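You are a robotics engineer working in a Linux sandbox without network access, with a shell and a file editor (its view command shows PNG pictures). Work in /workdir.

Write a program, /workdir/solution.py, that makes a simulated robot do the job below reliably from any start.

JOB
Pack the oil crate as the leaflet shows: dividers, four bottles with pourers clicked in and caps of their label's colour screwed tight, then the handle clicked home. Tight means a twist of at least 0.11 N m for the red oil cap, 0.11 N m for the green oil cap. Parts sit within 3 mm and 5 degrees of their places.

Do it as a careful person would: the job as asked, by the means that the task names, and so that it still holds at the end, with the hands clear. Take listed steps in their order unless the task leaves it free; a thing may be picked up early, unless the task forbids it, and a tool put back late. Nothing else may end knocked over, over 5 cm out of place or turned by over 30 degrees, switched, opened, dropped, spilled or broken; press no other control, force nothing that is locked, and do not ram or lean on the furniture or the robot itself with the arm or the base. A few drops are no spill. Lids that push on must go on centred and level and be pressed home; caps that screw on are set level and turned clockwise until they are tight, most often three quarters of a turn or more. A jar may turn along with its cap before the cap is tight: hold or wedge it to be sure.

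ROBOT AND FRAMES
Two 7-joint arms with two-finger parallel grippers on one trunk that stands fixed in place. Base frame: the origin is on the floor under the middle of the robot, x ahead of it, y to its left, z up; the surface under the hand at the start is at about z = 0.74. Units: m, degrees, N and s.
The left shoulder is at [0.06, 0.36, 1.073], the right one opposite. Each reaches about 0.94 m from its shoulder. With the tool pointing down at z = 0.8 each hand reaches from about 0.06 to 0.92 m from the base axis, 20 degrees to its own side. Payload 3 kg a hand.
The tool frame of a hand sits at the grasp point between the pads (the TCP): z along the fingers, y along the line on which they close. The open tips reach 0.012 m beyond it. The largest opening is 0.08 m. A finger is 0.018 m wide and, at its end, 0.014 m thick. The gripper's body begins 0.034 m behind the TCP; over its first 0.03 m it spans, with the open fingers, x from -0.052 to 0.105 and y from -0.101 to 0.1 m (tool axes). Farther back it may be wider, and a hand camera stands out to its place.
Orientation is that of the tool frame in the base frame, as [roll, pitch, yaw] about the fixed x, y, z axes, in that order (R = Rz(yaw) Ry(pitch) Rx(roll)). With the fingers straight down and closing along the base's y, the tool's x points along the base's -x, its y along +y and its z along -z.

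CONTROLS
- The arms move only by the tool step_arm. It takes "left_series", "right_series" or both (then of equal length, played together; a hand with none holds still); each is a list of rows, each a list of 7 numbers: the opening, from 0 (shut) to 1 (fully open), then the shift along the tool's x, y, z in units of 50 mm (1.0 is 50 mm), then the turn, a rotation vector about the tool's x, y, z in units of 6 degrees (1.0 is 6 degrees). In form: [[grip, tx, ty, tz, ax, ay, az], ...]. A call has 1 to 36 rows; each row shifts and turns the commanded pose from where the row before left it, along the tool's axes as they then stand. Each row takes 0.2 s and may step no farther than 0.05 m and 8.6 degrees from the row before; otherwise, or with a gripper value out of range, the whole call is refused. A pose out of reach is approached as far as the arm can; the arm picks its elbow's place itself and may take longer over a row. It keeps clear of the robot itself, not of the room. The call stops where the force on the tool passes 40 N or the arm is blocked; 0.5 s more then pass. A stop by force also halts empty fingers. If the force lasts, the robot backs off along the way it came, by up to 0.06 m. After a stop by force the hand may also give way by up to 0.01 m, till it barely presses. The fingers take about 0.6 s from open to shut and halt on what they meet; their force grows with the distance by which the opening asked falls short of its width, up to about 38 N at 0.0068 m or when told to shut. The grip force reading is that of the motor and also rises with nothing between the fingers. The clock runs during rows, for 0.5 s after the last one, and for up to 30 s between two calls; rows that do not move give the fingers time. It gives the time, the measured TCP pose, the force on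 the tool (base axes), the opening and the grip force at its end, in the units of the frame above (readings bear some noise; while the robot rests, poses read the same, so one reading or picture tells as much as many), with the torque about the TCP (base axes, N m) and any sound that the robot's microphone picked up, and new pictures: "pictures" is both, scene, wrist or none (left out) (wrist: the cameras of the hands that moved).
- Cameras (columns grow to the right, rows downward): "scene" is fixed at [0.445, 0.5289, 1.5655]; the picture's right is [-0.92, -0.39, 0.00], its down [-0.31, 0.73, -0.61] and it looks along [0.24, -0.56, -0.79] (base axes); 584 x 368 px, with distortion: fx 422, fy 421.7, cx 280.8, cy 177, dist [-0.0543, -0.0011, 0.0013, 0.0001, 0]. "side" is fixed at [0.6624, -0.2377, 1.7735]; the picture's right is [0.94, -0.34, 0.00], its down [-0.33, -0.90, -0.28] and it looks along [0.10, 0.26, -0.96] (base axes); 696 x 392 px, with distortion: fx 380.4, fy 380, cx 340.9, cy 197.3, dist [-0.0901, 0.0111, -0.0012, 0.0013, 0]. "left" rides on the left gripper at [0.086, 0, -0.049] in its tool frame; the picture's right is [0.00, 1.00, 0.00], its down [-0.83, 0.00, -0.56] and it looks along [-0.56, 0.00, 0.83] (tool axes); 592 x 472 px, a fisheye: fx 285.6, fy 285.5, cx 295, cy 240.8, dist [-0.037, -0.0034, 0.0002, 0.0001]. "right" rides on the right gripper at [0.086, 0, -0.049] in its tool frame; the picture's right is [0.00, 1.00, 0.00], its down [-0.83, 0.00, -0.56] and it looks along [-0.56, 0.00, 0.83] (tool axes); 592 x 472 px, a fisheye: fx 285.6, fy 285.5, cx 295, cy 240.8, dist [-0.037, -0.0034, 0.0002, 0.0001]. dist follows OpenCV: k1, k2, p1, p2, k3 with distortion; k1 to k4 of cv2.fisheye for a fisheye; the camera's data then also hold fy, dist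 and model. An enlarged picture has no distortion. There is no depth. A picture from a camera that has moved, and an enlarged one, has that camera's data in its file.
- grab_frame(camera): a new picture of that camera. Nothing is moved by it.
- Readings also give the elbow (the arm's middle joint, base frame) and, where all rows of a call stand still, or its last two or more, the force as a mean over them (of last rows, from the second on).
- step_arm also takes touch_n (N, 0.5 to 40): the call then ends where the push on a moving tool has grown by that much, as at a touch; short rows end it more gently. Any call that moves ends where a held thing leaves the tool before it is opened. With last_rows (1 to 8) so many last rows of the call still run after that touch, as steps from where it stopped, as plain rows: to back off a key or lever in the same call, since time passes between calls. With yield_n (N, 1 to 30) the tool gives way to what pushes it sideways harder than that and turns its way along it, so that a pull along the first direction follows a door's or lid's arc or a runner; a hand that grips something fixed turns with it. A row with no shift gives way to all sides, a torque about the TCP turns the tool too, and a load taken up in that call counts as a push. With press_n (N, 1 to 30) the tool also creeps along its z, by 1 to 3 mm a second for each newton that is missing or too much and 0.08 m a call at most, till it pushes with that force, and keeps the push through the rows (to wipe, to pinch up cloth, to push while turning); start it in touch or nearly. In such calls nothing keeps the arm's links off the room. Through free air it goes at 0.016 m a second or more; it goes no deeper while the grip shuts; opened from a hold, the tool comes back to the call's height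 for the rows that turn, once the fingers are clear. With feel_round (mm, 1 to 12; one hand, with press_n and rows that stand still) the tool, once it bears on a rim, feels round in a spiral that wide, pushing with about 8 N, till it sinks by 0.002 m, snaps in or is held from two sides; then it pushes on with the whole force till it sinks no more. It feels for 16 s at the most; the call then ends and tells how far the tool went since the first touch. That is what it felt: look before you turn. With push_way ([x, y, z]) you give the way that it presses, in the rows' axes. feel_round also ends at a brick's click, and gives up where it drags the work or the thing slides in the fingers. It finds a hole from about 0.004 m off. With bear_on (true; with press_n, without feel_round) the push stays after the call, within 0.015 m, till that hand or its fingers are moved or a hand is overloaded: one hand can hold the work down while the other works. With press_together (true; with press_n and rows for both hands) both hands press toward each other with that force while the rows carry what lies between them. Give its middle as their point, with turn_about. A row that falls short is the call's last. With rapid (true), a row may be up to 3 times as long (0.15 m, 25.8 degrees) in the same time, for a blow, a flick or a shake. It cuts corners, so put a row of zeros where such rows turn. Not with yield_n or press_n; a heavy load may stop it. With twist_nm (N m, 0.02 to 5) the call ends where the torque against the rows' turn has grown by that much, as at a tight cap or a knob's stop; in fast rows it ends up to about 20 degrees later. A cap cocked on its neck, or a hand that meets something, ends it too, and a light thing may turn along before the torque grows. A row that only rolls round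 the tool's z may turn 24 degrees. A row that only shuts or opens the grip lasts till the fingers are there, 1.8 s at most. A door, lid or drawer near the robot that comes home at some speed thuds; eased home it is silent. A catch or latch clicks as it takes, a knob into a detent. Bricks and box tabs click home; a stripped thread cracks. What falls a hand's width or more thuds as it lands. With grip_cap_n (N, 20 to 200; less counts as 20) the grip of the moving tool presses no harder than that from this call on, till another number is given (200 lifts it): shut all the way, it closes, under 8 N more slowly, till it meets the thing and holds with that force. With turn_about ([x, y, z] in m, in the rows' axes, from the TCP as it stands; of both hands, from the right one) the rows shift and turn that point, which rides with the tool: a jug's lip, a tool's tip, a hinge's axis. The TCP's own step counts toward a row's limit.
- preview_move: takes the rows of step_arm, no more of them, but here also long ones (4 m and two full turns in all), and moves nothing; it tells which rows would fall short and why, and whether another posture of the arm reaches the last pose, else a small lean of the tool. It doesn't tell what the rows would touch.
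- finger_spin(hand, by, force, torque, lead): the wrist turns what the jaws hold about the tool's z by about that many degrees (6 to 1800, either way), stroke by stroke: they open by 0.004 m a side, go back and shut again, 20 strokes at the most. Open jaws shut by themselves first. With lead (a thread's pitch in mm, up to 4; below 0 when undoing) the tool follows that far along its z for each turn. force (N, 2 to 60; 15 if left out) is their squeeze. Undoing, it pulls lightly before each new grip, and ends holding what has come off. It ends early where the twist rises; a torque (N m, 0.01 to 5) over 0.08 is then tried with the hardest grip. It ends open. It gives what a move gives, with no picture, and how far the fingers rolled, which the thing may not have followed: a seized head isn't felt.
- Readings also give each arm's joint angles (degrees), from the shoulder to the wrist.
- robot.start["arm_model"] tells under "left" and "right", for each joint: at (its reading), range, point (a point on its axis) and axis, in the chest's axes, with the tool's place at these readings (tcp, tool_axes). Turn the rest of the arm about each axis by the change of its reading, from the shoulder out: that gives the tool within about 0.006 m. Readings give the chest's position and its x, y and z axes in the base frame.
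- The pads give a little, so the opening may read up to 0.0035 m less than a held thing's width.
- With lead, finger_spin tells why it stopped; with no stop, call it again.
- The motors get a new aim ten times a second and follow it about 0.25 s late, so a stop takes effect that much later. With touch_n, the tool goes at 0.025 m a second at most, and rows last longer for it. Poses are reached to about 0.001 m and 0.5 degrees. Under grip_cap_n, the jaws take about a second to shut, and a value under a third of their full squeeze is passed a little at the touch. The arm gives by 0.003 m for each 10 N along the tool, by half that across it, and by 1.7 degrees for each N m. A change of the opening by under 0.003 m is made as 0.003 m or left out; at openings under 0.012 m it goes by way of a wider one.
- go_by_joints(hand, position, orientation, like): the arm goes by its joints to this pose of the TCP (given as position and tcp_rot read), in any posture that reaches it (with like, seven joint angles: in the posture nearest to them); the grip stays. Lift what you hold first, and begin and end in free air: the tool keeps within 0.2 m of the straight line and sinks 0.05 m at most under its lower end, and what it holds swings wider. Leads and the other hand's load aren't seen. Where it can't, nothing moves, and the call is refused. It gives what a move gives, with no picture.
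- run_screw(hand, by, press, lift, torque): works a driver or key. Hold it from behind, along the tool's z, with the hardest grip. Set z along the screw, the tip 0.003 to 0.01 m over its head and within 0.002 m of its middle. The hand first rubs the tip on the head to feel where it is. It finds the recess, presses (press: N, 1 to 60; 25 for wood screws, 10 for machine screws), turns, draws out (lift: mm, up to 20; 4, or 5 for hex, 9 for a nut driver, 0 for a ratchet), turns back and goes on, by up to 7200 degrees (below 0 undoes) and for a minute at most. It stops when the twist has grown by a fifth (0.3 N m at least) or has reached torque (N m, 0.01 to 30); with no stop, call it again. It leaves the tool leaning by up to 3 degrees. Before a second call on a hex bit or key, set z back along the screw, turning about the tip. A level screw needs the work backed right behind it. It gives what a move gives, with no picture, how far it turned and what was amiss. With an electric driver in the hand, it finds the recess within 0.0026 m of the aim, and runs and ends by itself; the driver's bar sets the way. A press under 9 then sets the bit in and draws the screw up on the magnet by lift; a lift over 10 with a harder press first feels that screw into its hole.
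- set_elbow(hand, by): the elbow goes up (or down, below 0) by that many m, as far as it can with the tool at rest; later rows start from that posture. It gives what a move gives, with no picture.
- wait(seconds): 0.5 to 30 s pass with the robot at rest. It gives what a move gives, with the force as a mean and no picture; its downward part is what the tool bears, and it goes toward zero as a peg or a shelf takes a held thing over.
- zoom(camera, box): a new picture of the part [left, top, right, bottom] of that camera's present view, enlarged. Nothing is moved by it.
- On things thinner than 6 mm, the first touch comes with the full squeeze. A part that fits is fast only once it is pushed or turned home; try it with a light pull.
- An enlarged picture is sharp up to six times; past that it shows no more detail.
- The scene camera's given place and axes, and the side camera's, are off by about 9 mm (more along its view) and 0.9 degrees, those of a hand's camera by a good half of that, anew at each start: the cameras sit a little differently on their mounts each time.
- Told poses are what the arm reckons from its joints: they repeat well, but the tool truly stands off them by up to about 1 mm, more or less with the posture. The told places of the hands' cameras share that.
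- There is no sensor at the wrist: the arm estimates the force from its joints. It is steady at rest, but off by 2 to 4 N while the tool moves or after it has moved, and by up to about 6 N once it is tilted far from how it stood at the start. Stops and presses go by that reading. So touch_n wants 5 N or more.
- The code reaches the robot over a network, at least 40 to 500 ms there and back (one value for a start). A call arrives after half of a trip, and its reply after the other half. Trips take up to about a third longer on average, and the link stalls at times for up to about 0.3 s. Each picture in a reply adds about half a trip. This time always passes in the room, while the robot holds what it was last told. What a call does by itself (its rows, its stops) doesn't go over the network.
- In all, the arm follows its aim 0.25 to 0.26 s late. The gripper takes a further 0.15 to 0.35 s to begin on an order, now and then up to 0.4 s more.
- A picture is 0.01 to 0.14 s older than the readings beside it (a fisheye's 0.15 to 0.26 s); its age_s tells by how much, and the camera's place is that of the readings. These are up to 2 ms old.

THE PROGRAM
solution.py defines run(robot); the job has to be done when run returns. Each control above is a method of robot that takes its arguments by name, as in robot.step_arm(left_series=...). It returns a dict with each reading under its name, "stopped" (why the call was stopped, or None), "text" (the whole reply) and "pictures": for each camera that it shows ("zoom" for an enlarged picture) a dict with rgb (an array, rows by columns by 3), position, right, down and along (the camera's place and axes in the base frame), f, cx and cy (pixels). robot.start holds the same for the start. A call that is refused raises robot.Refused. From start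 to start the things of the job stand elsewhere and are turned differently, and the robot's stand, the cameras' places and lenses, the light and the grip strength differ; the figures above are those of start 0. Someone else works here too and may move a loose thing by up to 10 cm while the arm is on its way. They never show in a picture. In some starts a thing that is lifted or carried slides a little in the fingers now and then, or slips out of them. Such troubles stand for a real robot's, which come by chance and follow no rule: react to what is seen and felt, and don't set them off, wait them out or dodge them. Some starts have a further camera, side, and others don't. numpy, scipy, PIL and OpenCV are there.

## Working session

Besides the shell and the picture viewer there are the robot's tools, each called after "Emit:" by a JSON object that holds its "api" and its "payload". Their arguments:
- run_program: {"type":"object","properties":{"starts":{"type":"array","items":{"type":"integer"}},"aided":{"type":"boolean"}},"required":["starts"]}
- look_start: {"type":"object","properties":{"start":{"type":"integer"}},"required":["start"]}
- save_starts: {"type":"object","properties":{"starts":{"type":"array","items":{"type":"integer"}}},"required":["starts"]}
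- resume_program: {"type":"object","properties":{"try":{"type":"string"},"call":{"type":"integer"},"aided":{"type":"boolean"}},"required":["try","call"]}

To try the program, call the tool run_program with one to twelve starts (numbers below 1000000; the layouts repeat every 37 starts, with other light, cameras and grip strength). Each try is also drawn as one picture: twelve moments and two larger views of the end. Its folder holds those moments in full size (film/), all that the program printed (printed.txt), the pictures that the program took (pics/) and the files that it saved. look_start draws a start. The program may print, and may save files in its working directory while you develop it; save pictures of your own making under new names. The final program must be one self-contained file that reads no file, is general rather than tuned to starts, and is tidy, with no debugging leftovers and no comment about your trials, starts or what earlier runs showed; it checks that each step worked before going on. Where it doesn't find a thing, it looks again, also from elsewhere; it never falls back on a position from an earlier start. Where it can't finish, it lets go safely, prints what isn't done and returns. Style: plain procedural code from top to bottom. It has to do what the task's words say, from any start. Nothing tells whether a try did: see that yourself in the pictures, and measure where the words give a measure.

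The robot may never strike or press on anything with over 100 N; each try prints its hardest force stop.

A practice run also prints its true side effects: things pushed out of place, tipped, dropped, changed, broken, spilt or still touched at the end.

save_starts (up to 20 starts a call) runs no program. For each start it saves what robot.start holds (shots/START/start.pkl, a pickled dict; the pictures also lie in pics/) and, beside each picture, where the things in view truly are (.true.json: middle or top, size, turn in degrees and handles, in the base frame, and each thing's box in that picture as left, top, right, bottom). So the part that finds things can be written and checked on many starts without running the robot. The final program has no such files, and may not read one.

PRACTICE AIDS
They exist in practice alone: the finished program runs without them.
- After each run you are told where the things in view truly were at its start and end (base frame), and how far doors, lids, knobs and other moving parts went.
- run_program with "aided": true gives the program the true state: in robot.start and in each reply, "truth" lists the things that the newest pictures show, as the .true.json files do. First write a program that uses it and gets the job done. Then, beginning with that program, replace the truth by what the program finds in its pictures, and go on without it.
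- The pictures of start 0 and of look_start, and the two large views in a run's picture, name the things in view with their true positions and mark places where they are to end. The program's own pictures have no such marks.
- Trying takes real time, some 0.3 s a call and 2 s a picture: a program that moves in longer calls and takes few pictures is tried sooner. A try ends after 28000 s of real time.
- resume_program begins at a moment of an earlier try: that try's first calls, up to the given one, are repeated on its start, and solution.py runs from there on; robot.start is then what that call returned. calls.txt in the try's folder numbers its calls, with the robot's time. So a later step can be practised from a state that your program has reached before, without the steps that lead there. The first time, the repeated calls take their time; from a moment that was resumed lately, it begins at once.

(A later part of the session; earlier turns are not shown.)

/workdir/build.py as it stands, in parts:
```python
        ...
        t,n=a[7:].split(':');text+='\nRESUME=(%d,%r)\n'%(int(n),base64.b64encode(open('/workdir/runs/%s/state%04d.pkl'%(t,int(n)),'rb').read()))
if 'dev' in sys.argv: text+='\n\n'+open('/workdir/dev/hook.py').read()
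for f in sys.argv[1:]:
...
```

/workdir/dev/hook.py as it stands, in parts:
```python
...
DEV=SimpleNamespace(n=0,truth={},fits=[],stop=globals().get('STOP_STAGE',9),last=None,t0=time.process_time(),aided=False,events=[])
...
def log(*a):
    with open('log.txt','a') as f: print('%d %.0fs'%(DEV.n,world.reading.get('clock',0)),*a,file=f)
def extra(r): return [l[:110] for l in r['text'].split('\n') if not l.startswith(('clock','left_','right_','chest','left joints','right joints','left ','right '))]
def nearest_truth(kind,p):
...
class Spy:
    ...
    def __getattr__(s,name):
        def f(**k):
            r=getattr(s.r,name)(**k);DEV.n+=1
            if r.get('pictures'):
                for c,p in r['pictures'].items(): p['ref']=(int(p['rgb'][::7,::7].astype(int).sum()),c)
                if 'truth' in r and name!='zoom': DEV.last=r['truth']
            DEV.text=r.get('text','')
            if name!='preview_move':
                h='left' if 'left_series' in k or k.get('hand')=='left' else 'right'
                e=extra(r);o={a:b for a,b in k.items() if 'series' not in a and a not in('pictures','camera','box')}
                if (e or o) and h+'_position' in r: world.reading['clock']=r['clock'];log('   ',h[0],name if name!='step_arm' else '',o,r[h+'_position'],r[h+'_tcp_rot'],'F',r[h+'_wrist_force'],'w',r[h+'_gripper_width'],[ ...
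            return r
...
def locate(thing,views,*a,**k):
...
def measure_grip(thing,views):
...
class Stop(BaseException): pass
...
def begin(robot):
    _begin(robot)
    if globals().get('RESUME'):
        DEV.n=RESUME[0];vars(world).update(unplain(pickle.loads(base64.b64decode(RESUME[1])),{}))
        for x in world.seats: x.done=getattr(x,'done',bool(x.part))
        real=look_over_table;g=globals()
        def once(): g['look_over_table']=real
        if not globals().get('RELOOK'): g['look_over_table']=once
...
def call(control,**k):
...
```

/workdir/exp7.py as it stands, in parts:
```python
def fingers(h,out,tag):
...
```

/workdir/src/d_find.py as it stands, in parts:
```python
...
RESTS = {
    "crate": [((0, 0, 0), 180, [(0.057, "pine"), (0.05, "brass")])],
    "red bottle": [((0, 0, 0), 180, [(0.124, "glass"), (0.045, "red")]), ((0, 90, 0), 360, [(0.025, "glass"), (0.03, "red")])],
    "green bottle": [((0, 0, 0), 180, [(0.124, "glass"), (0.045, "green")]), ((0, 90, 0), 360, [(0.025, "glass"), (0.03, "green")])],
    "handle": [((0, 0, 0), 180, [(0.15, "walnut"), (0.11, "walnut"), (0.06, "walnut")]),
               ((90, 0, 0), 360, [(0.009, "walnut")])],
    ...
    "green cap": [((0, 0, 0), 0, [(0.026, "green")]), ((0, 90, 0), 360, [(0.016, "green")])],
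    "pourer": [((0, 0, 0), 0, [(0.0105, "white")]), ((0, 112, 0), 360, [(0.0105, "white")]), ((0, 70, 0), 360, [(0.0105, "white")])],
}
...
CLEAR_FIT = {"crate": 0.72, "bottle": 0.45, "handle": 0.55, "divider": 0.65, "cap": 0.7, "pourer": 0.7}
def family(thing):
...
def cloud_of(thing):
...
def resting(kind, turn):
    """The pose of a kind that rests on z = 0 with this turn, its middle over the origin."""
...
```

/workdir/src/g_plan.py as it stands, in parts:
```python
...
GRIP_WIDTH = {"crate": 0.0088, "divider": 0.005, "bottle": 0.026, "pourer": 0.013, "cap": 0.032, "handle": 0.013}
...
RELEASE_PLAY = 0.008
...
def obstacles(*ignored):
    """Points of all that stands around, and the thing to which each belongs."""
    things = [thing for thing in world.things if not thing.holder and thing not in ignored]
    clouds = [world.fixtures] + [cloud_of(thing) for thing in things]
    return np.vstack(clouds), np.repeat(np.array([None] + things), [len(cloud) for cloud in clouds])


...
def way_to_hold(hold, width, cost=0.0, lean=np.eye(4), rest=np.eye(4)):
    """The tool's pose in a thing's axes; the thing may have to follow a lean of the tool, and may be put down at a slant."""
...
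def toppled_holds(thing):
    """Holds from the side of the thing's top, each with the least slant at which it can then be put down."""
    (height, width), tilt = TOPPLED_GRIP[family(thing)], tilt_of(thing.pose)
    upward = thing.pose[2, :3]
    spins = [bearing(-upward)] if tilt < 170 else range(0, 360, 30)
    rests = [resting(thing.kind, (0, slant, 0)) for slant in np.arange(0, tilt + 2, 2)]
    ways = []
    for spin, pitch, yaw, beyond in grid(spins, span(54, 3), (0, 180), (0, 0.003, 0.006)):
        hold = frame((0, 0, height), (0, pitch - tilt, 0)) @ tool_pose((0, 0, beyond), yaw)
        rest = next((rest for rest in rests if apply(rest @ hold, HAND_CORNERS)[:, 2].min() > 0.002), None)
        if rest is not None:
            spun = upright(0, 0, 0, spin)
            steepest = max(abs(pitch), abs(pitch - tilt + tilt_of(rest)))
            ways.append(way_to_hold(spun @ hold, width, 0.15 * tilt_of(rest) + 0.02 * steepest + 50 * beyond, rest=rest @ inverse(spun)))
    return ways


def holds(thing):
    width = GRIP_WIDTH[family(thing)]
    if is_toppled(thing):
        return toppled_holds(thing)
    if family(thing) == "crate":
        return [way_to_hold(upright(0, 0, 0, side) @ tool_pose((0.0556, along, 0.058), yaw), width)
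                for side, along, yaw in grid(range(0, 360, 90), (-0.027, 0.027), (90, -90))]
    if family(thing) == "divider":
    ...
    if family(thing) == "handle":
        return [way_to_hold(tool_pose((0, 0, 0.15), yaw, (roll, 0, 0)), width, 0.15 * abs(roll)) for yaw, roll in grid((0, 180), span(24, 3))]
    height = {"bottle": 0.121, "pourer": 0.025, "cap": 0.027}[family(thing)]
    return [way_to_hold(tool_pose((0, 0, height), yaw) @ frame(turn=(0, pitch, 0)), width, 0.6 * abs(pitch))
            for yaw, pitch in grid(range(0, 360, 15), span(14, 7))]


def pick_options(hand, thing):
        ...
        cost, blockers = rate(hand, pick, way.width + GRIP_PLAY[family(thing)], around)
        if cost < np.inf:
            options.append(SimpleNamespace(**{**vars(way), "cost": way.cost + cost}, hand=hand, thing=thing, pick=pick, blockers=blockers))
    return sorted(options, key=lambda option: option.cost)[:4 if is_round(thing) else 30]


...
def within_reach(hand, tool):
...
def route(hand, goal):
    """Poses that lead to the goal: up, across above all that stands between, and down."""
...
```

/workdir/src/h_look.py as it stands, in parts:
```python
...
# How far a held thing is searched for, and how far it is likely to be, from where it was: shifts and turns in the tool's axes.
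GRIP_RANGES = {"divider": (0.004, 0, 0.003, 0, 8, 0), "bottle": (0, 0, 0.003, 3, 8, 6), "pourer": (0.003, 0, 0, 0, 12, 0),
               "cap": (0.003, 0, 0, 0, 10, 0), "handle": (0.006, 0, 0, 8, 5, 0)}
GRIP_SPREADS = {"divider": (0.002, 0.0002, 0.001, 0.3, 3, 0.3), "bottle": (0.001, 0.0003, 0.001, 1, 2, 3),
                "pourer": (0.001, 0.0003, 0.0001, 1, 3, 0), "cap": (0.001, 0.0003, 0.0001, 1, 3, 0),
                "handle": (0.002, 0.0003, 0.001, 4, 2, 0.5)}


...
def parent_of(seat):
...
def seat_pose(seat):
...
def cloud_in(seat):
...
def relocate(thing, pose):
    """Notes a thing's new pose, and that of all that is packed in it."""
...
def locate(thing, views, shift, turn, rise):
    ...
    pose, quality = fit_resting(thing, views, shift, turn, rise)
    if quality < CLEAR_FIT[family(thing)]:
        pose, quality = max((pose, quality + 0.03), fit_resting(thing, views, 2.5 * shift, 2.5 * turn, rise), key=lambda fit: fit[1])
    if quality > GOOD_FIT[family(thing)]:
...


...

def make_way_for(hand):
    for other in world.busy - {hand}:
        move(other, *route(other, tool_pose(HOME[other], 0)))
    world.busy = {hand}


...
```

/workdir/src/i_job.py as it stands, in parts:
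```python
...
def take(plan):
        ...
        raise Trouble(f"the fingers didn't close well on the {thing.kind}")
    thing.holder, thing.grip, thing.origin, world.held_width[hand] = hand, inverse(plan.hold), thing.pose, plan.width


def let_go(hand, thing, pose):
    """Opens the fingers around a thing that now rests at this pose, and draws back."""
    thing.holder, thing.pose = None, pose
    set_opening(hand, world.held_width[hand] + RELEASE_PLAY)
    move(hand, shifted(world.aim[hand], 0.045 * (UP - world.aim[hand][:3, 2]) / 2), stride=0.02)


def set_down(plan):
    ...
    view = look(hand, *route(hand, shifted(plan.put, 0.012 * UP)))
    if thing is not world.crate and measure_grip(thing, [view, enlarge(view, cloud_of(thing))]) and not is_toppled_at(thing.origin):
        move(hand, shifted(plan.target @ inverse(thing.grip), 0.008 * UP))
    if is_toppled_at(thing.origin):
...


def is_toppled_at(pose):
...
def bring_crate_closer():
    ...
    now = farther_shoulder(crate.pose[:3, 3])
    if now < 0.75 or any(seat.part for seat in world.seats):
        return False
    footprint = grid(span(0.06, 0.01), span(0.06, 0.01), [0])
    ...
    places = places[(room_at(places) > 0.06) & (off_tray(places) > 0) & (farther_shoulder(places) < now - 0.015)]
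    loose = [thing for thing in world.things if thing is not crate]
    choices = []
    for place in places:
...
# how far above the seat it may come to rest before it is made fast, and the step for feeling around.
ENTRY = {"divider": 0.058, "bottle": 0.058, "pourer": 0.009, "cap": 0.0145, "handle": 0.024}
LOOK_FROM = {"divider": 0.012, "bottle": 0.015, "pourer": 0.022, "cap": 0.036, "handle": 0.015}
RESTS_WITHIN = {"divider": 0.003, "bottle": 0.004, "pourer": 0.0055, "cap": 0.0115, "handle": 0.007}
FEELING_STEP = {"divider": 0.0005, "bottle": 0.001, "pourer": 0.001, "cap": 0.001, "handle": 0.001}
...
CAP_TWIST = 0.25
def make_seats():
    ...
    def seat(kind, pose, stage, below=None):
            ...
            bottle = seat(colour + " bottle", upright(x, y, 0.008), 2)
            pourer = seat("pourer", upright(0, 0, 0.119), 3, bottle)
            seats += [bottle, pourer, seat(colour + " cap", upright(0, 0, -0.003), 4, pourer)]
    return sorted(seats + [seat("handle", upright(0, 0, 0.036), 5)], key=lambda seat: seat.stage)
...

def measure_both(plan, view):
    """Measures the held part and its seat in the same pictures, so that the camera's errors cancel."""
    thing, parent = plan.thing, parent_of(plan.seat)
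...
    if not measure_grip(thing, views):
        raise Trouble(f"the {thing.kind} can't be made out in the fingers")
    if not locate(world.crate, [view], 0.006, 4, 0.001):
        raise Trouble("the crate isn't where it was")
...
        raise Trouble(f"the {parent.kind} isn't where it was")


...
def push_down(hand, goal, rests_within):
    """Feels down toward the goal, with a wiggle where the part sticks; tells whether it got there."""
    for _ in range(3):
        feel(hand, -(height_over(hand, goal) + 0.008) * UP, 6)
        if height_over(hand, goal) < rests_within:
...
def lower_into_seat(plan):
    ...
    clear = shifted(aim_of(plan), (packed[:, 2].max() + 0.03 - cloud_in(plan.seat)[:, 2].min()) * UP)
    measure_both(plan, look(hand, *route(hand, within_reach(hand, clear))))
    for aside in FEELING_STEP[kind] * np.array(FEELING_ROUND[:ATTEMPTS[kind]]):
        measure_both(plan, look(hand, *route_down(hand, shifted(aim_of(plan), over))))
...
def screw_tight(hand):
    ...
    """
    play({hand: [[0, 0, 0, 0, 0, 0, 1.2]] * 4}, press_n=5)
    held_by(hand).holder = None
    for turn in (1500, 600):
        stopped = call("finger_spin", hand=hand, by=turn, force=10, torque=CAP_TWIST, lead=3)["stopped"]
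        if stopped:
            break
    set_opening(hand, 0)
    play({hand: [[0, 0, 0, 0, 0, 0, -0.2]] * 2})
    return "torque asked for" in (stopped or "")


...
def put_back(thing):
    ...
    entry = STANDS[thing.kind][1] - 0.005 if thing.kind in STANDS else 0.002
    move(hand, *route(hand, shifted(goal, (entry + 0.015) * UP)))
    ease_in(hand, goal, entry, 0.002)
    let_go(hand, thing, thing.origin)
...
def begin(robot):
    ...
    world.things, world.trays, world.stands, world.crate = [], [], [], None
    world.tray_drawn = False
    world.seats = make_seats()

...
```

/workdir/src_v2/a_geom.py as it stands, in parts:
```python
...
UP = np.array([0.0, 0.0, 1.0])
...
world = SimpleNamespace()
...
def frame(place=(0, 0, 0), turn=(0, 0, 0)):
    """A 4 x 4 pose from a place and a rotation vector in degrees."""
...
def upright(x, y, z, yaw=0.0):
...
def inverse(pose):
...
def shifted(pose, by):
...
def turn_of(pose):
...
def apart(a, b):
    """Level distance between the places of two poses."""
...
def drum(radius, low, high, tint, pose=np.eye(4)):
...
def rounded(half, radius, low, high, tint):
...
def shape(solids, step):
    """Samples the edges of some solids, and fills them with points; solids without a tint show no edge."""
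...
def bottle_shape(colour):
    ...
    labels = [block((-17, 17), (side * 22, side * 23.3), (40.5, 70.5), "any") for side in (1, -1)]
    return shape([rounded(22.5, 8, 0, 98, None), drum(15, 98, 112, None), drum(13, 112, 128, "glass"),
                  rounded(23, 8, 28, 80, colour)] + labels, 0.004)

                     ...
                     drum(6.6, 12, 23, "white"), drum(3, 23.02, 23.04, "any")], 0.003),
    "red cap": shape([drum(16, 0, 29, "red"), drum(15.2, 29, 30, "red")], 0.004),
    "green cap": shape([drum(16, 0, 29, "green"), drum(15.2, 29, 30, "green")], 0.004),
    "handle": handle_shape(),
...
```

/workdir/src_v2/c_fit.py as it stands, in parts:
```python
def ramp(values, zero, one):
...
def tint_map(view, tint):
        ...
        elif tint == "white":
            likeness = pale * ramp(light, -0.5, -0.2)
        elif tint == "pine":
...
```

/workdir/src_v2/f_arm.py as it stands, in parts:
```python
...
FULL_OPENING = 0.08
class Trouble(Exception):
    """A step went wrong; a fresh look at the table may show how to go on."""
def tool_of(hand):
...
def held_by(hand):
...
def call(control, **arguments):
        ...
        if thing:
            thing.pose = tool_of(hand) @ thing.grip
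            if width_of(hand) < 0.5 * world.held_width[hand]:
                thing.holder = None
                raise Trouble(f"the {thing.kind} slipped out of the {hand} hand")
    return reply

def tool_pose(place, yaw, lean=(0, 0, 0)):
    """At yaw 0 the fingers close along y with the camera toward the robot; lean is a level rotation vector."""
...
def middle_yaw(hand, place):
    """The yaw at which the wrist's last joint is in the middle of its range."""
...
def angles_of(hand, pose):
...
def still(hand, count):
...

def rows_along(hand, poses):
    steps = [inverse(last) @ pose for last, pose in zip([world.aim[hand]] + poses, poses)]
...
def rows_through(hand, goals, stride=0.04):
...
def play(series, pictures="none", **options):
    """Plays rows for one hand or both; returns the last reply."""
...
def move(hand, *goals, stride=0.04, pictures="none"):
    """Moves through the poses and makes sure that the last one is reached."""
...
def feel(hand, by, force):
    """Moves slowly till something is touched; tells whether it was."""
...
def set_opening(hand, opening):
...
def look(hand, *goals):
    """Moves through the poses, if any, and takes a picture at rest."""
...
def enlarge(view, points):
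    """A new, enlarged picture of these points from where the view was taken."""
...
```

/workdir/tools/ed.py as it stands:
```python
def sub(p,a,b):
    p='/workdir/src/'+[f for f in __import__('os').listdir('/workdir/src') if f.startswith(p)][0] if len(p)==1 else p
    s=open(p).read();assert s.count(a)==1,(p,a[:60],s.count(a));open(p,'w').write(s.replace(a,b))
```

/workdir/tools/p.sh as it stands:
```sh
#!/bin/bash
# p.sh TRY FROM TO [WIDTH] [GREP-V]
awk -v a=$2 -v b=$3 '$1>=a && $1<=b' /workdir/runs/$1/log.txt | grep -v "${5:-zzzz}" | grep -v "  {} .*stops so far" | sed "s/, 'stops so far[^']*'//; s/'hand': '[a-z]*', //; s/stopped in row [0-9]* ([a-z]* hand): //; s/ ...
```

```bash
cd /workdir && PYTHONPATH=tools python - <<'EOF'
from ed import sub
sub('a','''drum(15, 98, 112, None), drum(13, 112, 128, "glass"),
                  rounded(23, 8, 28, 80, colour)]''','''drum(15, 98, 112, None), drum(12.4, 112, 128, "glass"),
                  drum(8, 128.02, 128.04, "any"), rounded(23, 8, 28, 80, colour)]''')
sub('a','''shape([drum(16, 0, 29, "red"), drum(15.2, 29, 30, "red")], 0.004)''','''shape([drum(16.25, 0, 29, "red"), drum(15.6, 29, 30, "red")], 0.004)''')
sub('a','''shape([drum(16, 0, 29, "green"), drum(15.2, 29, 30, "green")], 0.004)''','''shape([drum(16.25, 0, 29, "green"), drum(15.6, 29, 30, "green")], 0.004)''')
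sub('b','''likeness = pale * ramp(light, -0.5, -0.2)''','''likeness = pale * (0.6 + 0.4 * ramp(light, -0.5, -0.2))''')
sub('d','''((0, 70, 0), 360,''','''((0, 64, 0), 360,''')
sub('g','''    rests = [resting(thing.kind, (0, slant, 0)) for slant in np.arange(0, tilt + 2, 2)]
''','''    slants = sorted(turn[1] + more for turn, _, _ in RESTS[thing.kind] for more in range(0, 32, 2))
    rests = [resting(thing.kind, (0, slant, 0)) for slant in slants if slant < tilt - 20]
''')
sub('g','''    height = {"bottle": 0.121, "pourer": 0.025, "cap": 0.027}[family(thing)]
    return [way_to_hold(tool_pose((0, 0, height), yaw) @ frame(turn=(0, pitch, 0)), width, 0.6 * abs(pitch))''',
'''    height = {"bottle": 0.121, "pourer": 0.0265, "cap": 0.027}[family(thing)]
    return [way_to_hold(tool_pose((0, 0, height + 0.00012 * abs(pitch)), yaw) @ frame(turn=(0, pitch, 0)), width, 0.6 * abs(pitch))''')
sub('g','''        if cost < np.inf:
            options.append(SimpleNamespace(**{**vars(way)''','''        cost += 3 * sum(hand == other and apart(pick, failed) < 0.02 and np.linalg.norm(turn_of(inverse(pick) @ failed)) < 25
                        for other, failed in world.failed_picks)
        if cost < np.inf:
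            options.append(SimpleNamespace(**{**vars(way)''')
sub('i','''    world.tray_drawn = False
''','''    world.tray_drawn, world.failed_picks = False, []
''')
sub('i','''    make_way_for(hand)
    world.opening[hand] = min(plan.width''','''    make_way_for(hand)
    world.failed_picks.append((hand, plan.pick))
    world.opening[hand] = min(plan.width''')
sub('i','''    thing.holder, thing.grip, thing.origin, world.held_width''','''    world.failed_picks.pop()
    thing.holder, thing.grip, thing.origin, world.held_width''')
# measuring
sub('h','''    if quality < CLEAR_FIT[family(thing)]:
        pose, quality = max((pose''','''    if quality < CLEAR_FIT[family(thing)] and not thing.seat:
        pose, quality = max((pose''')
sub('h','''GRIP_RANGES = {"divider": (0.004, 0, 0.003, 0, 8, 0), "bottle": (0, 0, 0.003, 3, 8, 6), "pourer": (0.003, 0, 0, 0, 12, 0),
               "cap": (0.003, 0, 0, 0, 10, 0), "handle": (0.006, 0, 0, 8, 5, 0)}
GRIP_SPREADS = {"divider": (0.002, 0.0002, 0.001, 0.3, 3, 0.3), "bottle": (0.001, 0.0003, 0.001, 1, 2, 3),
                "pourer": (0.001, 0.0003, 0.0001, 1, 3, 0), "cap": (0.001, 0.0003, 0.0001, 1, 3, 0),
                "handle": (0.002, 0.0003, 0.001, 4, 2, 0.5)}
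''','''# A held divider is seen only edge-on, which tells too little.
GRIP_RANGES = {"bottle": (0, 0, 0.003, 3, 8, 6), "pourer": (0.003, 0, 0.002, 0, 12, 0), "cap": (0.003, 0, 0, 0, 10, 0),
               "handle": (0.006, 0, 0, 8, 5, 0)}
GRIP_SPREADS = {"bottle": (0.001, 0.0003, 0.001, 1, 2, 3), "pourer": (0.001, 0.0003, 0.001, 1, 3, 0),
                "cap": (0.001, 0.0003, 0.0002, 1, 3, 0), "handle": (0.002, 0.0003, 0.001, 4, 2, 0.5)}
''')
sub('i','''    if thing is not world.crate and measure_grip(thing, [view, enlarge(view, cloud_of(thing))]) and not is_toppled_at(thing.origin):
''','''    if family(thing) in GRIP_RANGES and not is_toppled_at(thing.origin) and measure_grip(thing, [view, enlarge(view, cloud_of(thing))]):
''')
sub('i','''def measure_both(plan, view):
    """Measures the held part and its seat in the same pictures, so that the camera's errors cancel."""
    thing, parent = plan.thing, parent_of(plan.seat)
    views = [view, enlarge(view, np.vstack([cloud_of(thing), cloud_in(plan.seat)]))]
    if not measure_grip(thing, views):
        raise Trouble(f"the {thing.kind} can't be made out in the fingers")
    if not locate(world.crate, [view], 0.006, 4, 0.001):
        raise Trouble("the crate isn't where it was")
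    if parent is not world.crate and not locate(parent, views, 0.003, 3, 0.0001):
        raise Trouble(f"the {parent.kind} isn't where it was")
''','''def check_crate(view):
    if not locate(world.crate, [view], 0.006, 4, 0.001):
        raise Trouble("the crate isn't where it was")


def measure_both(plan, view):
    """Measures the held part and its seat in the same pictures, so that the camera's errors cancel."""
    thing, parent = plan.thing, parent_of(plan.seat)
    check_crate(view)
    if family(thing) not in GRIP_RANGES:
        return
    views = [view, enlarge(view, np.vstack([cloud_of(thing), cloud_in(plan.seat)]))]
    if not measure_grip(thing, views):
        raise Trouble(f"the {thing.kind} can't be made out in the fingers")
    if parent is not world.crate:
        relocate(parent, shifted(parent.pose, seat_pose(parent.seat)[:3, 3] - parent.pose[:3, 3]))
        locate(parent, views, 0.002, 2, 0.0001)
''')
sub('i','''    measure_both(plan, look(hand, *route(hand, within_reach(hand, clear))))
''','''    check_crate(look(hand, *route(hand, within_reach(hand, clear))))
''')
sub('i','''pourer = seat("pourer", upright(0, 0, 0.119), 3, bottle)''','''pourer = seat("pourer", upright(0, 0, 0.12), 3, bottle)''')
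sub('i','''upright(0, 0, -0.003), 4, pourer)''','''upright(0, 0, -0.004), 4, pourer)''')
sub('i','''"pourer": 0.009, "cap": 0.0145, "handle": 0.024}''','''"pourer": 0.008, "cap": 0.0145, "handle": 0.024}''')
sub('i','''"pourer": 0.0055, "cap": 0.0115''','''"pourer": 0.005, "cap": 0.0115''')
sub('i','''    for _ in range(3):
        feel(hand, -(height_over''','''    for _ in range(6):
        feel(hand, -(height_over''')
sub('i','''    play({hand: [[0, 0, 0, 0, 0, 0, 1.2]] * 4}, press_n=5)
    held_by(hand).holder = None
    for turn in (1500, 600):
        stopped = call("finger_spin", hand=hand, by=turn, force=10, torque=CAP_TWIST, lead=3)["stopped"]
        if stopped:
            break
    set_opening(hand, 0)
    play({hand: [[0, 0, 0, 0, 0, 0, -0.2]] * 2})
    return "torque asked for" in (stopped or "")
''','''    play({hand: turning(hand, 7, 4)}, press_n=5)
    held_by(hand).holder = None
    if not any(call("finger_spin", hand=hand, by=turn, force=10, torque=0.06, lead=3)["stopped"] for turn in (1500, 600)):
        return False
    for _ in range(3):
        set_opening(hand, GRIP_WIDTH["cap"] + RELEASE_PLAY)
        place = world.aim[hand][:3, 3]
        move(hand, tool_pose(place, max(angles_of(hand, world.aim[hand])[0], middle_yaw(hand, place) - 60)))
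        set_opening(hand, 0)
        reply = play({hand: still(hand, 3) + turning(hand, 2, 30)}, press_n=15, twist_nm=CAP_TWIST)
        if reply["stopped"]:
            play({hand: turning(hand, -1.2, 2)})
            return "torque" in reply["stopped"] or "twist" in reply["stopped"]
    return False
''')
sub('f','''def rows_along(hand, poses):''','''def turning(hand, step, count):
    """Rows that each roll the tool by so many degrees, clockwise as it looks along its fingers."""
    return [[world.opening[hand] / FULL_OPENING, 0, 0, 0, 0, 0, step / 6]] * count


def rows_along(hand, poses):''')
# the crate may be carried with dividers in it
sub('f','''            thing.pose = tool_of(hand) @ thing.grip
            if width_of''','''            relocate(thing, tool_of(hand) @ thing.grip)
            if width_of''')
sub('i','''    thing.holder, thing.pose = None, pose
''','''    thing.holder = None
    relocate(thing, pose)
''')
sub('i','''any(seat.part for seat in world.seats):
        return False''','''any(seat.part and seat.kind != "divider" for seat in world.seats):
        return False''')
sub('i','''    loose = [thing for thing in world.things if thing is not crate]
''','''    loose = [thing for thing in world.things if thing is not crate and not thing.seat]
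''')
sub('g','''    things = [thing for thing in world.things if not thing.holder and thing not in ignored]
''','''    things = [thing for thing in world.things if not (thing.holder or thing in ignored or thing.seat and world.crate.holder)]
''')
sub('i','''shifted(goal, (entry + 0.015) * UP)))
    ease_in''','''shifted(goal, (entry + 0.03) * UP)))
    ease_in''')
sub('dev/hook.py','''        for x in world.seats: x.done''','''        world.failed_picks=getattr(world,'failed_picks',[])
        for x in world.seats: x.done''')
sub('dev/hook.py',"""'w',r[h+'_gripper_width'],""","""'w',r[h+'_gripper_width'],*(['T',r[h+'_torque']] if 'twist_nm' in k or name=='finger_spin' else []),""")
sub('dev/hook.py',"""'left ','right '))]""","""'left ','right ','stops so far'))]""")
EOF
cat > dev/x6.py <<'EOF'
_screw=screw_tight
def screw_tight(hand):
    ok=_screw(hand);log('SCREW',ok,call('wait',seconds=.5)[hand+'_torque'])
    if DEV.n>UNDO_AFTER:
        for i in range(12):
            r=play({hand:turning(hand,-1.5,1)+still(hand,2)});log('undo',r[hand+'_tcp_rot'][2],r[hand+'_torque'][2])
        raise Stop()
    return ok
UNDO_AFTER=320
EOF
python build.py dev resume=029_start13:292 dev/x6.py
```

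```text
1933 linesTraceback (most recent call last):
  File "<stdin>", line 7, in <module>
  File "/workdir/tools/ed.py", line 3, in sub
    s=open(p).read();assert s.count(a)==1,(p,a[:60],s.count(a));open(p,'w').write(s.replace(a,b))
                            ^^^^^^^^^^^^^
AssertionError: ('/workdir/src/b_view.py', 'likeness = pale * ramp(light, -0.5, -0.2)', 0)
```

Emit:
{"api": "resume_program", "payload": {"try": "029_start13", "call": 292, "aided": true}}

```text
start 13: the program ran to its end; ended at 746 s after 37 calls; force stops 0; side effects: oil cap1 is still touched; picture: runs/030_start13/film.png
truly, at the start (base frame, m): oil gift crate middle [0.69, -0.073, 0.773], turned -176.0 degrees; slotted divider middle [0.695, 0.185, 0.773], turned -90.0 degrees; slotted divider middle [0.74, 0.185, 0.773], turned -90.0 degrees; sesame oil bottle middle [0.645, 0.273, 0.809], turned -104.0 degrees; sesame oil bottle middle [0.61, -0.382, 0.809], turned -89.0 degrees; perilla oil bottle middle [0.594, 0.113, 0.809], turned 59.0 degrees; perilla oil bottle middle [0.619, -0.315, 0.809], turned -109.0 degrees; oil pourer middle [0.55, 0.213, 0.756], turned -90.0 degrees; red oil cap middle [0.496, 0.192, 0.76], turned 135.0 degrees; oil pourer middle [0.539, -0.362, 0.756], turned -89.0 degrees; red oil cap middle [0.518, -0.147, 0.755], turned 117.0 degrees; oil pourer middle [0.457, 0.123, 0.751], turned -130.0 degrees; green oil cap middle [0.54, 0.269, 0.76], turned -150.0 degrees; oil pourer middle [0.538, -0.306, 0.756], turned -89.0 degrees; green oil cap middle [0.491, -0.312, 0.76], turned 83.0 degrees; crate handle middle [0.719, -0.33, 0.825], turned -89.0 degrees
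truly, at the end (base frame, m): oil gift crate middle [0.651, -0.019, 0.773], turned 118.0 degrees; slotted divider middle [0.65, -0.019, 0.776], turned -62.0 degrees; slotted divider middle [0.65, -0.019, 0.776], turned -152.0 degrees; sesame oil bottle middle [0.662, 0.016, 0.812], turned 118.0 degrees; sesame oil bottle middle [0.687, -0.03, 0.812], turned -59.0 degrees; perilla oil bottle middle [0.614, -0.009, 0.812], turned -62.0 degrees; perilla oil bottle middle [0.64, -0.056, 0.812], turned -62.0 degrees; oil pourer middle [0.64, -0.056, 0.879], turned -167.0 degrees; red oil cap middle [0.498, 0.196, 0.76], turned 136.0 degrees; oil pourer middle [0.614, -0.009, 0.879], turned -165.0 degrees; red oil cap middle [0.687, -0.03, 0.879], turned 43.0 degrees; oil pourer middle [0.662, 0.016, 0.879], turned -148.0 degrees; green oil cap middle [0.541, 0.274, 0.76], turned -149.0 degrees; green oil cap middle [0.491, -0.312, 0.76], turned 83.0 degrees; crate handle middle [0.719, -0.33, 0.825], turned -89.0 degrees; oil crate leaflet middle [0.897, -0.002, 0.873], turned -91.0 degrees
Trouble: the red cap isn't seen in its place.
  ~~~~~~~^^^^^^^^^^^^^^
  File "solution.py", line 1878, in work_on
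    _work_on(seats)
    ~~~~~~~~^^^^^^^
  File "solution.py", line 1727, in work_on
    pack(plan)
    ~~~~^^^^^^
  File "solution.py", line 1705, in pack
    fast = tilt_of(tool_of(hand)) > 178.5 and screw_tight(hand)
                                              ~~~~~~~~~~~^^^^^^
  File "solution.py", line 1929, in screw_tight
    r=play({hand:turning(hand,-1.5,1)+still(hand,2)});log('undo',r[hand+'_tcp_rot'][2],r[hand+'_torque'][2])
                 ^^^^^^^
NameError: name 'turning' is not defined. Did you mean: 'Warning'?

VERDICT 16 ['red cap OUT', 'green cap OUT', 'green cap OUT', 'handle OUT']
```

```bash
cd /workdir && cat > tools/ed.py <<'EOF'
import glob
def sub(p,a,b):
    """replace a by b in the one source file that holds it (p: a path, or any one letter for src/*)"""
    files=sorted(glob.glob('/workdir/src/*.py')) if len(p)==1 else [p]
    hits=[f for f in files for _ in range(open(f).read().count(a))]
    if len(hits)!=1: print('!!! FAILED',len(hits),repr(a[:90]));return
    s=open(hits[0]).read();open(hits[0],'w').write(s.replace(a,b))
EOF
PYTHONPATH=tools python - <<'EOF'
from ed import sub
sub('b','''likeness = pale * ramp(light, -0.5, -0.2)''','''likeness = pale * (0.6 + 0.4 * ramp(light, -0.5, -0.2))''')
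sub('d','''((0, 70, 0), 360,''','''((0, 64, 0), 360,''')
sub('g','''    rests = [resting(thing.kind, (0, slant, 0)) for slant in np.arange(0, tilt + 2, 2)]
''','''    slants = sorted(turn[1] + more for turn, _, _ in RESTS[thing.kind] for more in range(0, 32, 2))
    rests = [resting(thing.kind, (0, slant, 0)) for slant in slants if slant < tilt - 20]
''')
sub('g','''    height = {"bottle": 0.121, "pourer": 0.025, "cap": 0.027}[family(thing)]
    return [way_to_hold(tool_pose((0, 0, height), yaw) @ frame(turn=(0, pitch, 0)), width, 0.6 * abs(pitch))''',
'''    height = {"bottle": 0.121, "pourer": 0.0265, "cap": 0.027}[family(thing)]
    return [way_to_hold(tool_pose((0, 0, height + 0.00012 * abs(pitch)), yaw) @ frame(turn=(0, pitch, 0)), width, 0.6 * abs(pitch))''')
sub('g','''        if cost < np.inf:
            options.append(SimpleNamespace(**{**vars(way)''','''        cost += 3 * sum(hand == other and apart(pick, failed) < 0.02 and np.linalg.norm(turn_of(inverse(pick) @ failed)) < 25
                        for other, failed in world.failed_picks)
        if cost < np.inf:
            options.append(SimpleNamespace(**{**vars(way)''')
sub('i','''    world.tray_drawn = False
''','''    world.tray_drawn, world.failed_picks = False, []
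''')
sub('i','''    make_way_for(hand)
    world.opening[hand] = min(plan.width''','''    make_way_for(hand)
    world.failed_picks.append((hand, plan.pick))
    world.opening[hand] = min(plan.width''')
sub('i','''    thing.holder, thing.grip, thing.origin, world.held_width''','''    world.failed_picks.pop()
    thing.holder, thing.grip, thing.origin, world.held_width''')
sub('h','''    if quality < CLEAR_FIT[family(thing)]:
        pose, quality = max((pose''','''    if quality < CLEAR_FIT[family(thing)] and not thing.seat:
        pose, quality = max((pose''')
sub('h','''GRIP_RANGES = {"divider": (0.004, 0, 0.003, 0, 8, 0), "bottle": (0, 0, 0.003, 3, 8, 6), "pourer": (0.003, 0, 0, 0, 12, 0),
               "cap": (0.003, 0, 0, 0, 10, 0), "handle": (0.006, 0, 0, 8, 5, 0)}
GRIP_SPREADS = {"divider": (0.002, 0.0002, 0.001, 0.3, 3, 0.3), "bottle": (0.001, 0.0003, 0.001, 1, 2, 3),
                "pourer": (0.001, 0.0003, 0.0001, 1, 3, 0), "cap": (0.001, 0.0003, 0.0001, 1, 3, 0),
                "handle": (0.002, 0.0003, 0.001, 4, 2, 0.5)}
''','''# A held divider is seen only edge-on, which tells too little.
GRIP_RANGES = {"bottle": (0, 0, 0.003, 3, 8, 6), "pourer": (0.003, 0, 0.002, 0, 12, 0), "cap": (0.003, 0, 0, 0, 10, 0),
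               "handle": (0.006, 0, 0, 8, 5, 0)}
GRIP_SPREADS = {"bottle": (0.001, 0.0003, 0.001, 1, 2, 3), "pourer": (0.001, 0.0003, 0.001, 1, 3, 0),
                "cap": (0.001, 0.0003, 0.0002, 1, 3, 0), "handle": (0.002, 0.0003, 0.001, 4, 2, 0.5)}
''')
sub('i','''    if thing is not world.crate and measure_grip(thing, [view, enlarge(view, cloud_of(thing))]) and not is_toppled_at(thing.origin):
''','''    if family(thing) in GRIP_RANGES and not is_toppled_at(thing.origin) and measure_grip(thing, [view, enlarge(view, cloud_of(thing))]):
''')
sub('i','''def measure_both(plan, view):
    """Measures the held part and its seat in the same pictures, so that the camera's errors cancel."""
    thing, parent = plan.thing, parent_of(plan.seat)
    views = [view, enlarge(view, np.vstack([cloud_of(thing), cloud_in(plan.seat)]))]
    if not measure_grip(thing, views):
        raise Trouble(f"the {thing.kind} can't be made out in the fingers")
    if not locate(world.crate, [view], 0.006, 4, 0.001):
        raise Trouble("the crate isn't where it was")
    if parent is not world.crate and not locate(parent, views, 0.003, 3, 0.0001):
        raise Trouble(f"the {parent.kind} isn't where it was")
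''','''def check_crate(view):
    if not locate(world.crate, [view], 0.006, 4, 0.001):
        raise Trouble("the crate isn't where it was")


def measure_both(plan, view):
    """Measures the held part and its seat in the same pictures, so that the camera's errors cancel."""
    thing, parent = plan.thing, parent_of(plan.seat)
    check_crate(view)
    if family(thing) not in GRIP_RANGES:
        return
    views = [view, enlarge(view, np.vstack([cloud_of(thing), cloud_in(plan.seat)]))]
    if not measure_grip(thing, views):
        raise Trouble(f"the {thing.kind} can't be made out in the fingers")
    if parent is not world.crate:
        relocate(parent, shifted(parent.pose, seat_pose(parent.seat)[:3, 3] - parent.pose[:3, 3]))
        locate(parent, views, 0.0025, 2, 0.0001)
''')
sub('i','''    measure_both(plan, look(hand, *route(hand, within_reach(hand, clear))))
''','''    check_crate(look(hand, *route(hand, within_reach(hand, clear))))
''')
sub('i','''pourer = seat("pourer", upright(0, 0, 0.119), 3, bottle)''','''pourer = seat("pourer", upright(0, 0, 0.12), 3, bottle)''')
sub('i','''upright(0, 0, -0.003), 4, pourer)''','''upright(0, 0, -0.004), 4, pourer)''')
sub('i','''"pourer": 0.009, "cap": 0.0145, "handle": 0.024}''','''"pourer": 0.008, "cap": 0.0145, "handle": 0.024}''')
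sub('i','''"pourer": 0.0055, "cap": 0.0115''','''"pourer": 0.005, "cap": 0.0115''')
sub('i','''    for _ in range(3):
        feel(hand, -(height_over''','''    for _ in range(6):
        feel(hand, -(height_over''')
sub('i','''    play({hand: [[0, 0, 0, 0, 0, 0, 1.2]] * 4}, press_n=5)
    held_by(hand).holder = None
    for turn in (1500, 600):
        stopped = call("finger_spin", hand=hand, by=turn, force=10, torque=CAP_TWIST, lead=3)["stopped"]
        if stopped:
            break
    set_opening(hand, 0)
    play({hand: [[0, 0, 0, 0, 0, 0, -0.2]] * 2})
    return "torque asked for" in (stopped or "")
''','''    play({hand: turning(hand, 7, 4)}, press_n=5)
    held_by(hand).holder = None
    if not any(call("finger_spin", hand=hand, by=turn, force=10, torque=0.06, lead=3)["stopped"] for turn in (1500, 600)):
        return False
    for _ in range(3):
        set_opening(hand, GRIP_WIDTH["cap"] + RELEASE_PLAY)
        place = world.aim[hand][:3, 3]
        move(hand, tool_pose(place, max(angles_of(hand, world.aim[hand])[0], middle_yaw(hand, place) - 60)))
        set_opening(hand, 0)
        reply = play({hand: still(hand, 3) + turning(hand, 2, 30)}, press_n=15, twist_nm=CAP_TWIST)
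        if reply["stopped"]:
            play({hand: turning(hand, -1.2, 2)})
            return "torque" in reply["stopped"] or "twist" in reply["stopped"]
    return False
''')
sub('f','''def rows_along(hand, poses):''','''def turning(hand, step, count):
    """Rows that each roll the tool by so many degrees, clockwise as it looks along its fingers."""
    return [[world.opening[hand] / FULL_OPENING, 0, 0, 0, 0, 0, step / 6]] * count


def rows_along(hand, poses):''')
sub('f','''            thing.pose = tool_of(hand) @ thing.grip
            if width_of''','''            relocate(thing, tool_of(hand) @ thing.grip)
            if width_of''')
sub('i','''    thing.holder, thing.pose = None, pose
''','''    thing.holder = None
    relocate(thing, pose)
''')
sub('i','''any(seat.part for seat in world.seats):
        return False''','''any(seat.part and seat.kind != "divider" for seat in world.seats):
        return False''')
sub('i','''    loose = [thing for thing in world.things if thing is not crate]
''','''    loose = [thing for thing in world.things if thing is not crate and not thing.seat]
''')
sub('g','''    things = [thing for thing in world.things if not thing.holder and thing not in ignored]
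''','''    things = [thing for thing in world.things if not (thing.holder or thing in ignored or thing.seat and world.crate.holder)]
''')
sub('i','''shifted(goal, (entry + 0.015) * UP)))
    ease_in''','''shifted(goal, (entry + 0.03) * UP)))
    ease_in''')
sub('dev/hook.py','''        for x in world.seats: x.done''','''        world.failed_picks=getattr(world,'failed_picks',[])
        for x in world.seats: x.done''')
sub('dev/hook.py',"""'w',r[h+'_gripper_width'],""","""'w',r[h+'_gripper_width'],*(['T',r[h+'_torque']] if 'twist_nm' in k or name=='finger_spin' else []),""")
sub('dev/hook.py',"""'left ','right '))]""","""'left ','right ','stops so far'))]""")
EOF
sed -i 's/UNDO_AFTER=320/UNDO_AFTER=345/' dev/x6.py; python build.py dev resume=029_start13:292 dev/x6.py
```

```text
1957 lines
```

Emit:
{"api": "resume_program", "payload": {"try": "029_start13", "call": 292, "aided": true}}

```text
start 13: the program ran to its end; ended at 1046 s after 79 calls; force stops 0; side effects: oil cap0 is still touched; picture: runs/031_start13/film.png
truly, at the start (base frame, m): oil gift crate middle [0.69, -0.073, 0.773], turned -176.0 degrees; slotted divider middle [0.695, 0.185, 0.773], turned -90.0 degrees; slotted divider middle [0.74, 0.185, 0.773], turned -90.0 degrees; sesame oil bottle middle [0.645, 0.273, 0.809], turned -104.0 degrees; sesame oil bottle middle [0.61, -0.382, 0.809], turned -89.0 degrees; perilla oil bottle middle [0.594, 0.113, 0.809], turned 59.0 degrees; perilla oil bottle middle [0.619, -0.315, 0.809], turned -109.0 degrees; oil pourer middle [0.55, 0.213, 0.756], turned -90.0 degrees; red oil cap middle [0.496, 0.192, 0.76], turned 135.0 degrees; oil pourer middle [0.539, -0.362, 0.756], turned -89.0 degrees; red oil cap middle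 [0.518, -0.147, 0.755], turned 117.0 degrees; oil pourer middle [0.457, 0.123, 0.751], turned -130.0 degrees; green oil cap middle [0.54, 0.269, 0.76], turned -150.0 degrees; oil pourer middle [0.538, -0.306, 0.756], turned -89.0 degrees; green oil cap middle [0.491, -0.312, 0.76], turned 83.0 degrees; crate handle middle [0.719, -0.33, 0.825], turned -89.0 degrees
truly, at the end (base frame, m): oil gift crate middle [0.665, -0.054, 0.773], turned -174.0 degrees; slotted divider middle [0.665, -0.054, 0.776], turned 6.0 degrees; slotted divider middle [0.666, -0.054, 0.776], turned -84.0 degrees; sesame oil bottle middle [0.636, -0.029, 0.812], turned -174.0 degrees; sesame oil bottle middle [0.689, -0.025, 0.812], turned 5.0 degrees; perilla oil bottle middle [0.641, -0.083, 0.812], turned 6.0 degrees; perilla oil bottle middle [0.695, -0.078, 0.812], turned 6.0 degrees; oil pourer middle [0.695, -0.078, 0.879], turned -99.0 degrees; red oil cap middle [0.635, -0.029, 0.88], turned -63.0 degrees; red oil cap middle [0.689, -0.025, 0.879], turned 107.0 degrees; oil pourer middle [0.636, -0.029, 0.879], turned -80.0 degrees; green oil cap middle [0.641, -0.083, 0.879], turned 172.0 degrees; green oil cap middle [0.491, -0.312, 0.76], turned 83.0 degrees; crate handle middle [0.719, -0.33, 0.825], turned -89.0 degrees; divider tray middle [0.626, 0.185, 0.748], turned -90.0 degrees; oil crate leaflet middle [0.897, -0.002, 0.873], turned -91.0 degrees
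VERDICT 20 ['green cap OUT', 'handle OUT']
```

```bash
cd /workdir; tools/p.sh 031_start13 290 400 250 "locate\|{t: 8\|touch_n': 8\|STATE\|width"
```

```text
292 568s TAKE right red cap [0.687, -0.025, 0.901] yaw 50 lean 0 -> seat [0.689, -0.024, 0.89] yaw 50 lean 0 cost 0.0
298 576s r {'press_n': 5} [0.688, -0.0239, 0.9004] [179.9, -0.4, -157.8] F [-1.1, -0.8, 4.7] w 0.0313 []
299 643s r finger_spin {'by': 1500, 'force': 10, 'torque': 0.06, 'lead': 3} [0.6875, -0.0246, 0.8975] [179.3, 0.0, -66.9] F [-0.2, -0.1, 0.6] w 0.0486 T [-0.11, 0.02, -0.08] ['fingers rolled: 450.0', 'strokes: 10']
300 698s r finger_spin {'by': 600, 'force': 10, 'torque': 0.06, 'lead': 3} [0.688, -0.0259, 0.8944] [179.4, -0.6, -120.5] F [1.0, 1.3, 1.3] w 0.049 T [-0.22, 0.11, -0.03] ['fingers rolled: 555.0', 'strokes: 7', 'stopped: the twist at the wrist rose t
304 703s r {'press_n': 15, 'twist_nm': 0.25} [0.6884, -0.0249, 0.8944] [179.9, 0.4, -126.5] F [-0.2, -0.5, 2.8] w 0.0309 T [-0.19, 0.0, -0.14] ['the torque grew by the amount asked']
306 706s r wait {'seconds': 0.5} [0.6885, -0.0251, 0.8944] [-179.9, 0.4, -124.2] F [0.5, -0.4, 1.3] w 0.0309 []
306 706s SCREW True [-0.18, 0.06, -0.18]
310 709s HOME red cap True [ 0.4 -0.7 0. ] ([0.663, -0.053], -175.0)
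310 709s TAKE left green cap [0.54, 0.269, 0.772] yaw -90 lean 0 -> seat [0.64, -0.083, 0.891] yaw -129 lean 0 cost 0.1
320 733s grip green cap True q 0.78 n 114 change [-1.1 0.1 -0.1] [0.5 0.1 0. ] err [-0.4 -1. 0.4] yaw 0.0 tilt 0.4/0
322 737s l {t: 6} [0.6412, -0.083, 0.903] [179.5, -0.2, 50.5] F [-0.3, -0.9, 2.1] w 0.0313 ['TOUCH']
322 737s EASE green cap False h 12.8 wiggles []
325 740s grip green cap True q 0.78 n 112 change [ 0.1 0.1 -0.1] [-0.2 -0. -0. ] err [-1. -0.8 0.5] yaw 0.0 tilt 0.2/1
327 745s l {t: 6} [0.6396, -0.0825, 0.9002] [179.8, 0.2, 50.5] F [-1.1, 0.2, 0.5] w 0.0313 ['TOUCH']
327 745s EASE green cap True h 9.9 wiggles []
328 746s l {'press_n': 5} [0.6397, -0.0825, 0.9001] [179.6, 0.1, 22.6] F [-1.1, 0.8, 4.5] w 0.0313 []
329 816s l finger_spin {'by': 1500, 'force': 10, 'torque': 0.06, 'lead': 3} [0.6393, -0.0822, 0.898] [179.8, -0.1, -4.4] F [0.1, -0.5, -1.7] w 0.0486 T [0.25, -0.05, -0.09] ['fingers rolled: 568.0', 'strokes: 11']
330 864s l finger_spin {'by': 600, 'force': 10, 'torque': 0.06, 'lead': 3} [0.6395, -0.082, 0.8959] [-179.5, 0.9, 115.6] F [0.3, -0.7, 0.3] w 0.0483 T [0.21, 0.06, -0.04] ['fingers rolled: 456.0', 'strokes: 5', 'stopped: the twist at the wrist rose t
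334 872s l {'press_n': 15, 'twist_nm': 0.25} [0.6398, -0.0831, 0.894] [179.9, 0.5, 101.1] F [0.0, -0.5, -1.3] w 0.0309 T [0.22, -0.01, 0.1] ['the torque grew by the amount asked']
336 874s r wait {'seconds': 0.5} [0.4501, -0.4483, 1.0794] [179.9, -0.3, 180.0] F [0.9, 0.7, 0.6] w 0.0398 []
336 874s SCREW True [0.23, 0.07, -0.01]
340 878s HOME green cap True [1.2 1.8 0. ] ([0.664, -0.053], -175.0)
340 878s TAKE left red cap [0.496, 0.192, 0.772] yaw -90 lean 0 -> seat [0.635, -0.028, 0.89] yaw -40 lean 0 cost 0.6
349 894s grip red cap True q 0.24 n 118 change [-0.9 0. -0.1] [0.2 1. 0. ] err [ 1.1 -1.6 -0.8] yaw 0.0 tilt 1.1/0
351 901s l {t: 6} [0.6356, -0.03, 0.8996] [179.7, 1.0, 140.0] F [1.8, -1.1, -0.7] w 0.0306 ['TOUCH']
351 901s EASE red cap True h 9.7 wiggles []
352 902s l {'press_n': 5} [0.635, -0.0303, 0.8994] [179.5, 1.0, 112.0] F [-0.4, -0.7, 5.3] w 0.0306 []
353 968s l finger_spin {'by': 1500, 'force': 10, 'torque': 0.06, 'lead': 3} [0.6346, -0.0309, 0.8995] [179.0, 1.0, 113.7] F [-1.5, -0.4, 0.0] w 0.0476 T [0.13, -0.3, -0.05] ['fingers rolled: 360.0', 'strokes: 10']
354 1029s l finger_spin {'by': 600, 'force': 10, 'torque': 0.06, 'lead': 3} [0.6341, -0.0305, 0.8981] [178.3, -0.4, 53.2] F [-0.6, -0.6, -0.7] w 0.0476 T [0.2, -0.21, 0.05] ['fingers rolled: 600.0', 'strokes: 9']
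355 1030s r wait {'seconds': 0.5} [0.4501, -0.4483, 1.0794] [179.9, -0.3, 180.0] F [0.5, -0.6, -0.3] w 0.0398 []
355 1030s SCREW False [0.19, -0.22, 0.05]
356 1032s undo 54.4 0.05
357 1033s undo 55.9 0.03
358 1034s undo 57.7 -0.11
359 1036s undo 59.2 -0.02
360 1037s undo 60.6 -0.05
361 1038s undo 62.1 -0.01
362 1039s undo 63.6 -0.01
363 1040s undo 64.9 -0.15
364 1042s undo 66.6 -0.16
365 1043s undo 68.1 -0.08
366 1044s undo 69.6 -0.03
367 1045s undo 70.9 -0.14
371 1045s VERDICT 20 ['green cap OUT', 'handle OUT']
```

```bash
cd /workdir; cat > dev/x6.py <<'EOF'
def screw_tight(hand):
    play({hand: turning(hand, 7, 4)}, press_n=5)
    held_by(hand).holder = None
    for turn in (1500,600):
        r=call("finger_spin", hand=hand, by=turn, force=10, lead=3);log(r['stopped'])
        if r['stopped']: break
    set_opening(hand, GRIP_WIDTH["cap"] + RELEASE_PLAY)
    place = world.aim[hand][:3, 3]
    move(hand, tool_pose(place, max(angles_of(hand, world.aim[hand])[0], middle_yaw(hand, place) + 20)))
    set_opening(hand, 0)
    play({hand:rows_through(hand,[shifted(world.aim[hand],-.007*UP)],.002)})
    for i in range(30):
        play({hand:turning(hand,4,1)});T=[call('wait',seconds=.5)[hand+'_torque'][2] for _ in range(4)]
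        log('turn',world.reading[hand+'_tcp_rot'][2],'T %.2f sd %.2f'%(np.mean(T),np.std(T)),world.reading[hand+'_wrist_force'][2],world.reading[hand+'_position'][2])
    look(hand);raise Stop()
EOF
python build.py dev resume=029_start13:292 dev/x6.py
```

```text
1963 lines
```

Emit:
{"api": "resume_program", "payload": {"try": "029_start13", "call": 292, "aided": true}}

```text
start 13: the program ran to its end; ended at 851 s after 167 calls; force stops 0; side effects: oil cap1 is still touched; picture: runs/032_start13/film.png
truly, at the start (base frame, m): oil gift crate middle [0.69, -0.073, 0.773], turned -176.0 degrees; slotted divider middle [0.695, 0.185, 0.773], turned -90.0 degrees; slotted divider middle [0.74, 0.185, 0.773], turned -90.0 degrees; sesame oil bottle middle [0.645, 0.273, 0.809], turned -104.0 degrees; sesame oil bottle middle [0.61, -0.382, 0.809], turned -89.0 degrees; perilla oil bottle middle [0.594, 0.113, 0.809], turned 59.0 degrees; perilla oil bottle middle [0.619, -0.315, 0.809], turned -109.0 degrees; oil pourer middle [0.55, 0.213, 0.756], turned -90.0 degrees; red oil cap middle [0.496, 0.192, 0.76], turned 135.0 degrees; oil pourer middle [0.539, -0.362, 0.756], turned -89.0 degrees; red oil cap middle [0.518, -0.147, 0.755], turned 117.0 degrees; oil pourer middle [0.457, 0.123, 0.751], turned -130.0 degrees; green oil cap middle [0.54, 0.269, 0.76], turned -150.0 degrees; oil pourer middle [0.538, -0.306, 0.756], turned -89.0 degrees; green oil cap middle [0.491, -0.312, 0.76], turned 83.0 degrees; crate handle middle [0.719, -0.33, 0.825], turned -89.0 degrees
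truly, at the end (base frame, m): oil gift crate middle [0.647, -0.026, 0.773], turned 134.0 degrees; slotted divider middle [0.646, -0.026, 0.776], turned -46.0 degrees; slotted divider middle [0.647, -0.025, 0.776], turned -136.0 degrees; sesame oil bottle middle [0.648, 0.012, 0.812], turned 134.0 degrees; sesame oil bottle middle [0.684, -0.027, 0.812], turned -50.0 degrees; perilla oil bottle middle [0.609, -0.026, 0.812], turned -46.0 degrees; perilla oil bottle middle [0.646, -0.064, 0.812], turned -46.0 degrees; oil pourer middle [0.646, -0.064, 0.879], turned -151.0 degrees; red oil cap middle [0.498, 0.195, 0.76], turned 136.0 degrees; oil pourer middle [0.609, -0.026, 0.879], turned -150.0 degrees; red oil cap middle [0.684, -0.026, 0.879], turned 51.0 degrees; oil pourer middle [0.648, 0.012, 0.879], turned -133.0 degrees; green oil cap middle [0.541, 0.272, 0.76], turned -149.0 degrees; green oil cap middle [0.491, -0.312, 0.76], turned 83.0 degrees; crate handle middle [0.719, -0.33, 0.825], turned -89.0 degrees; oil crate leaflet middle [0.897, -0.002, 0.873], turned -91.0 degrees
VERDICT 16 5
```

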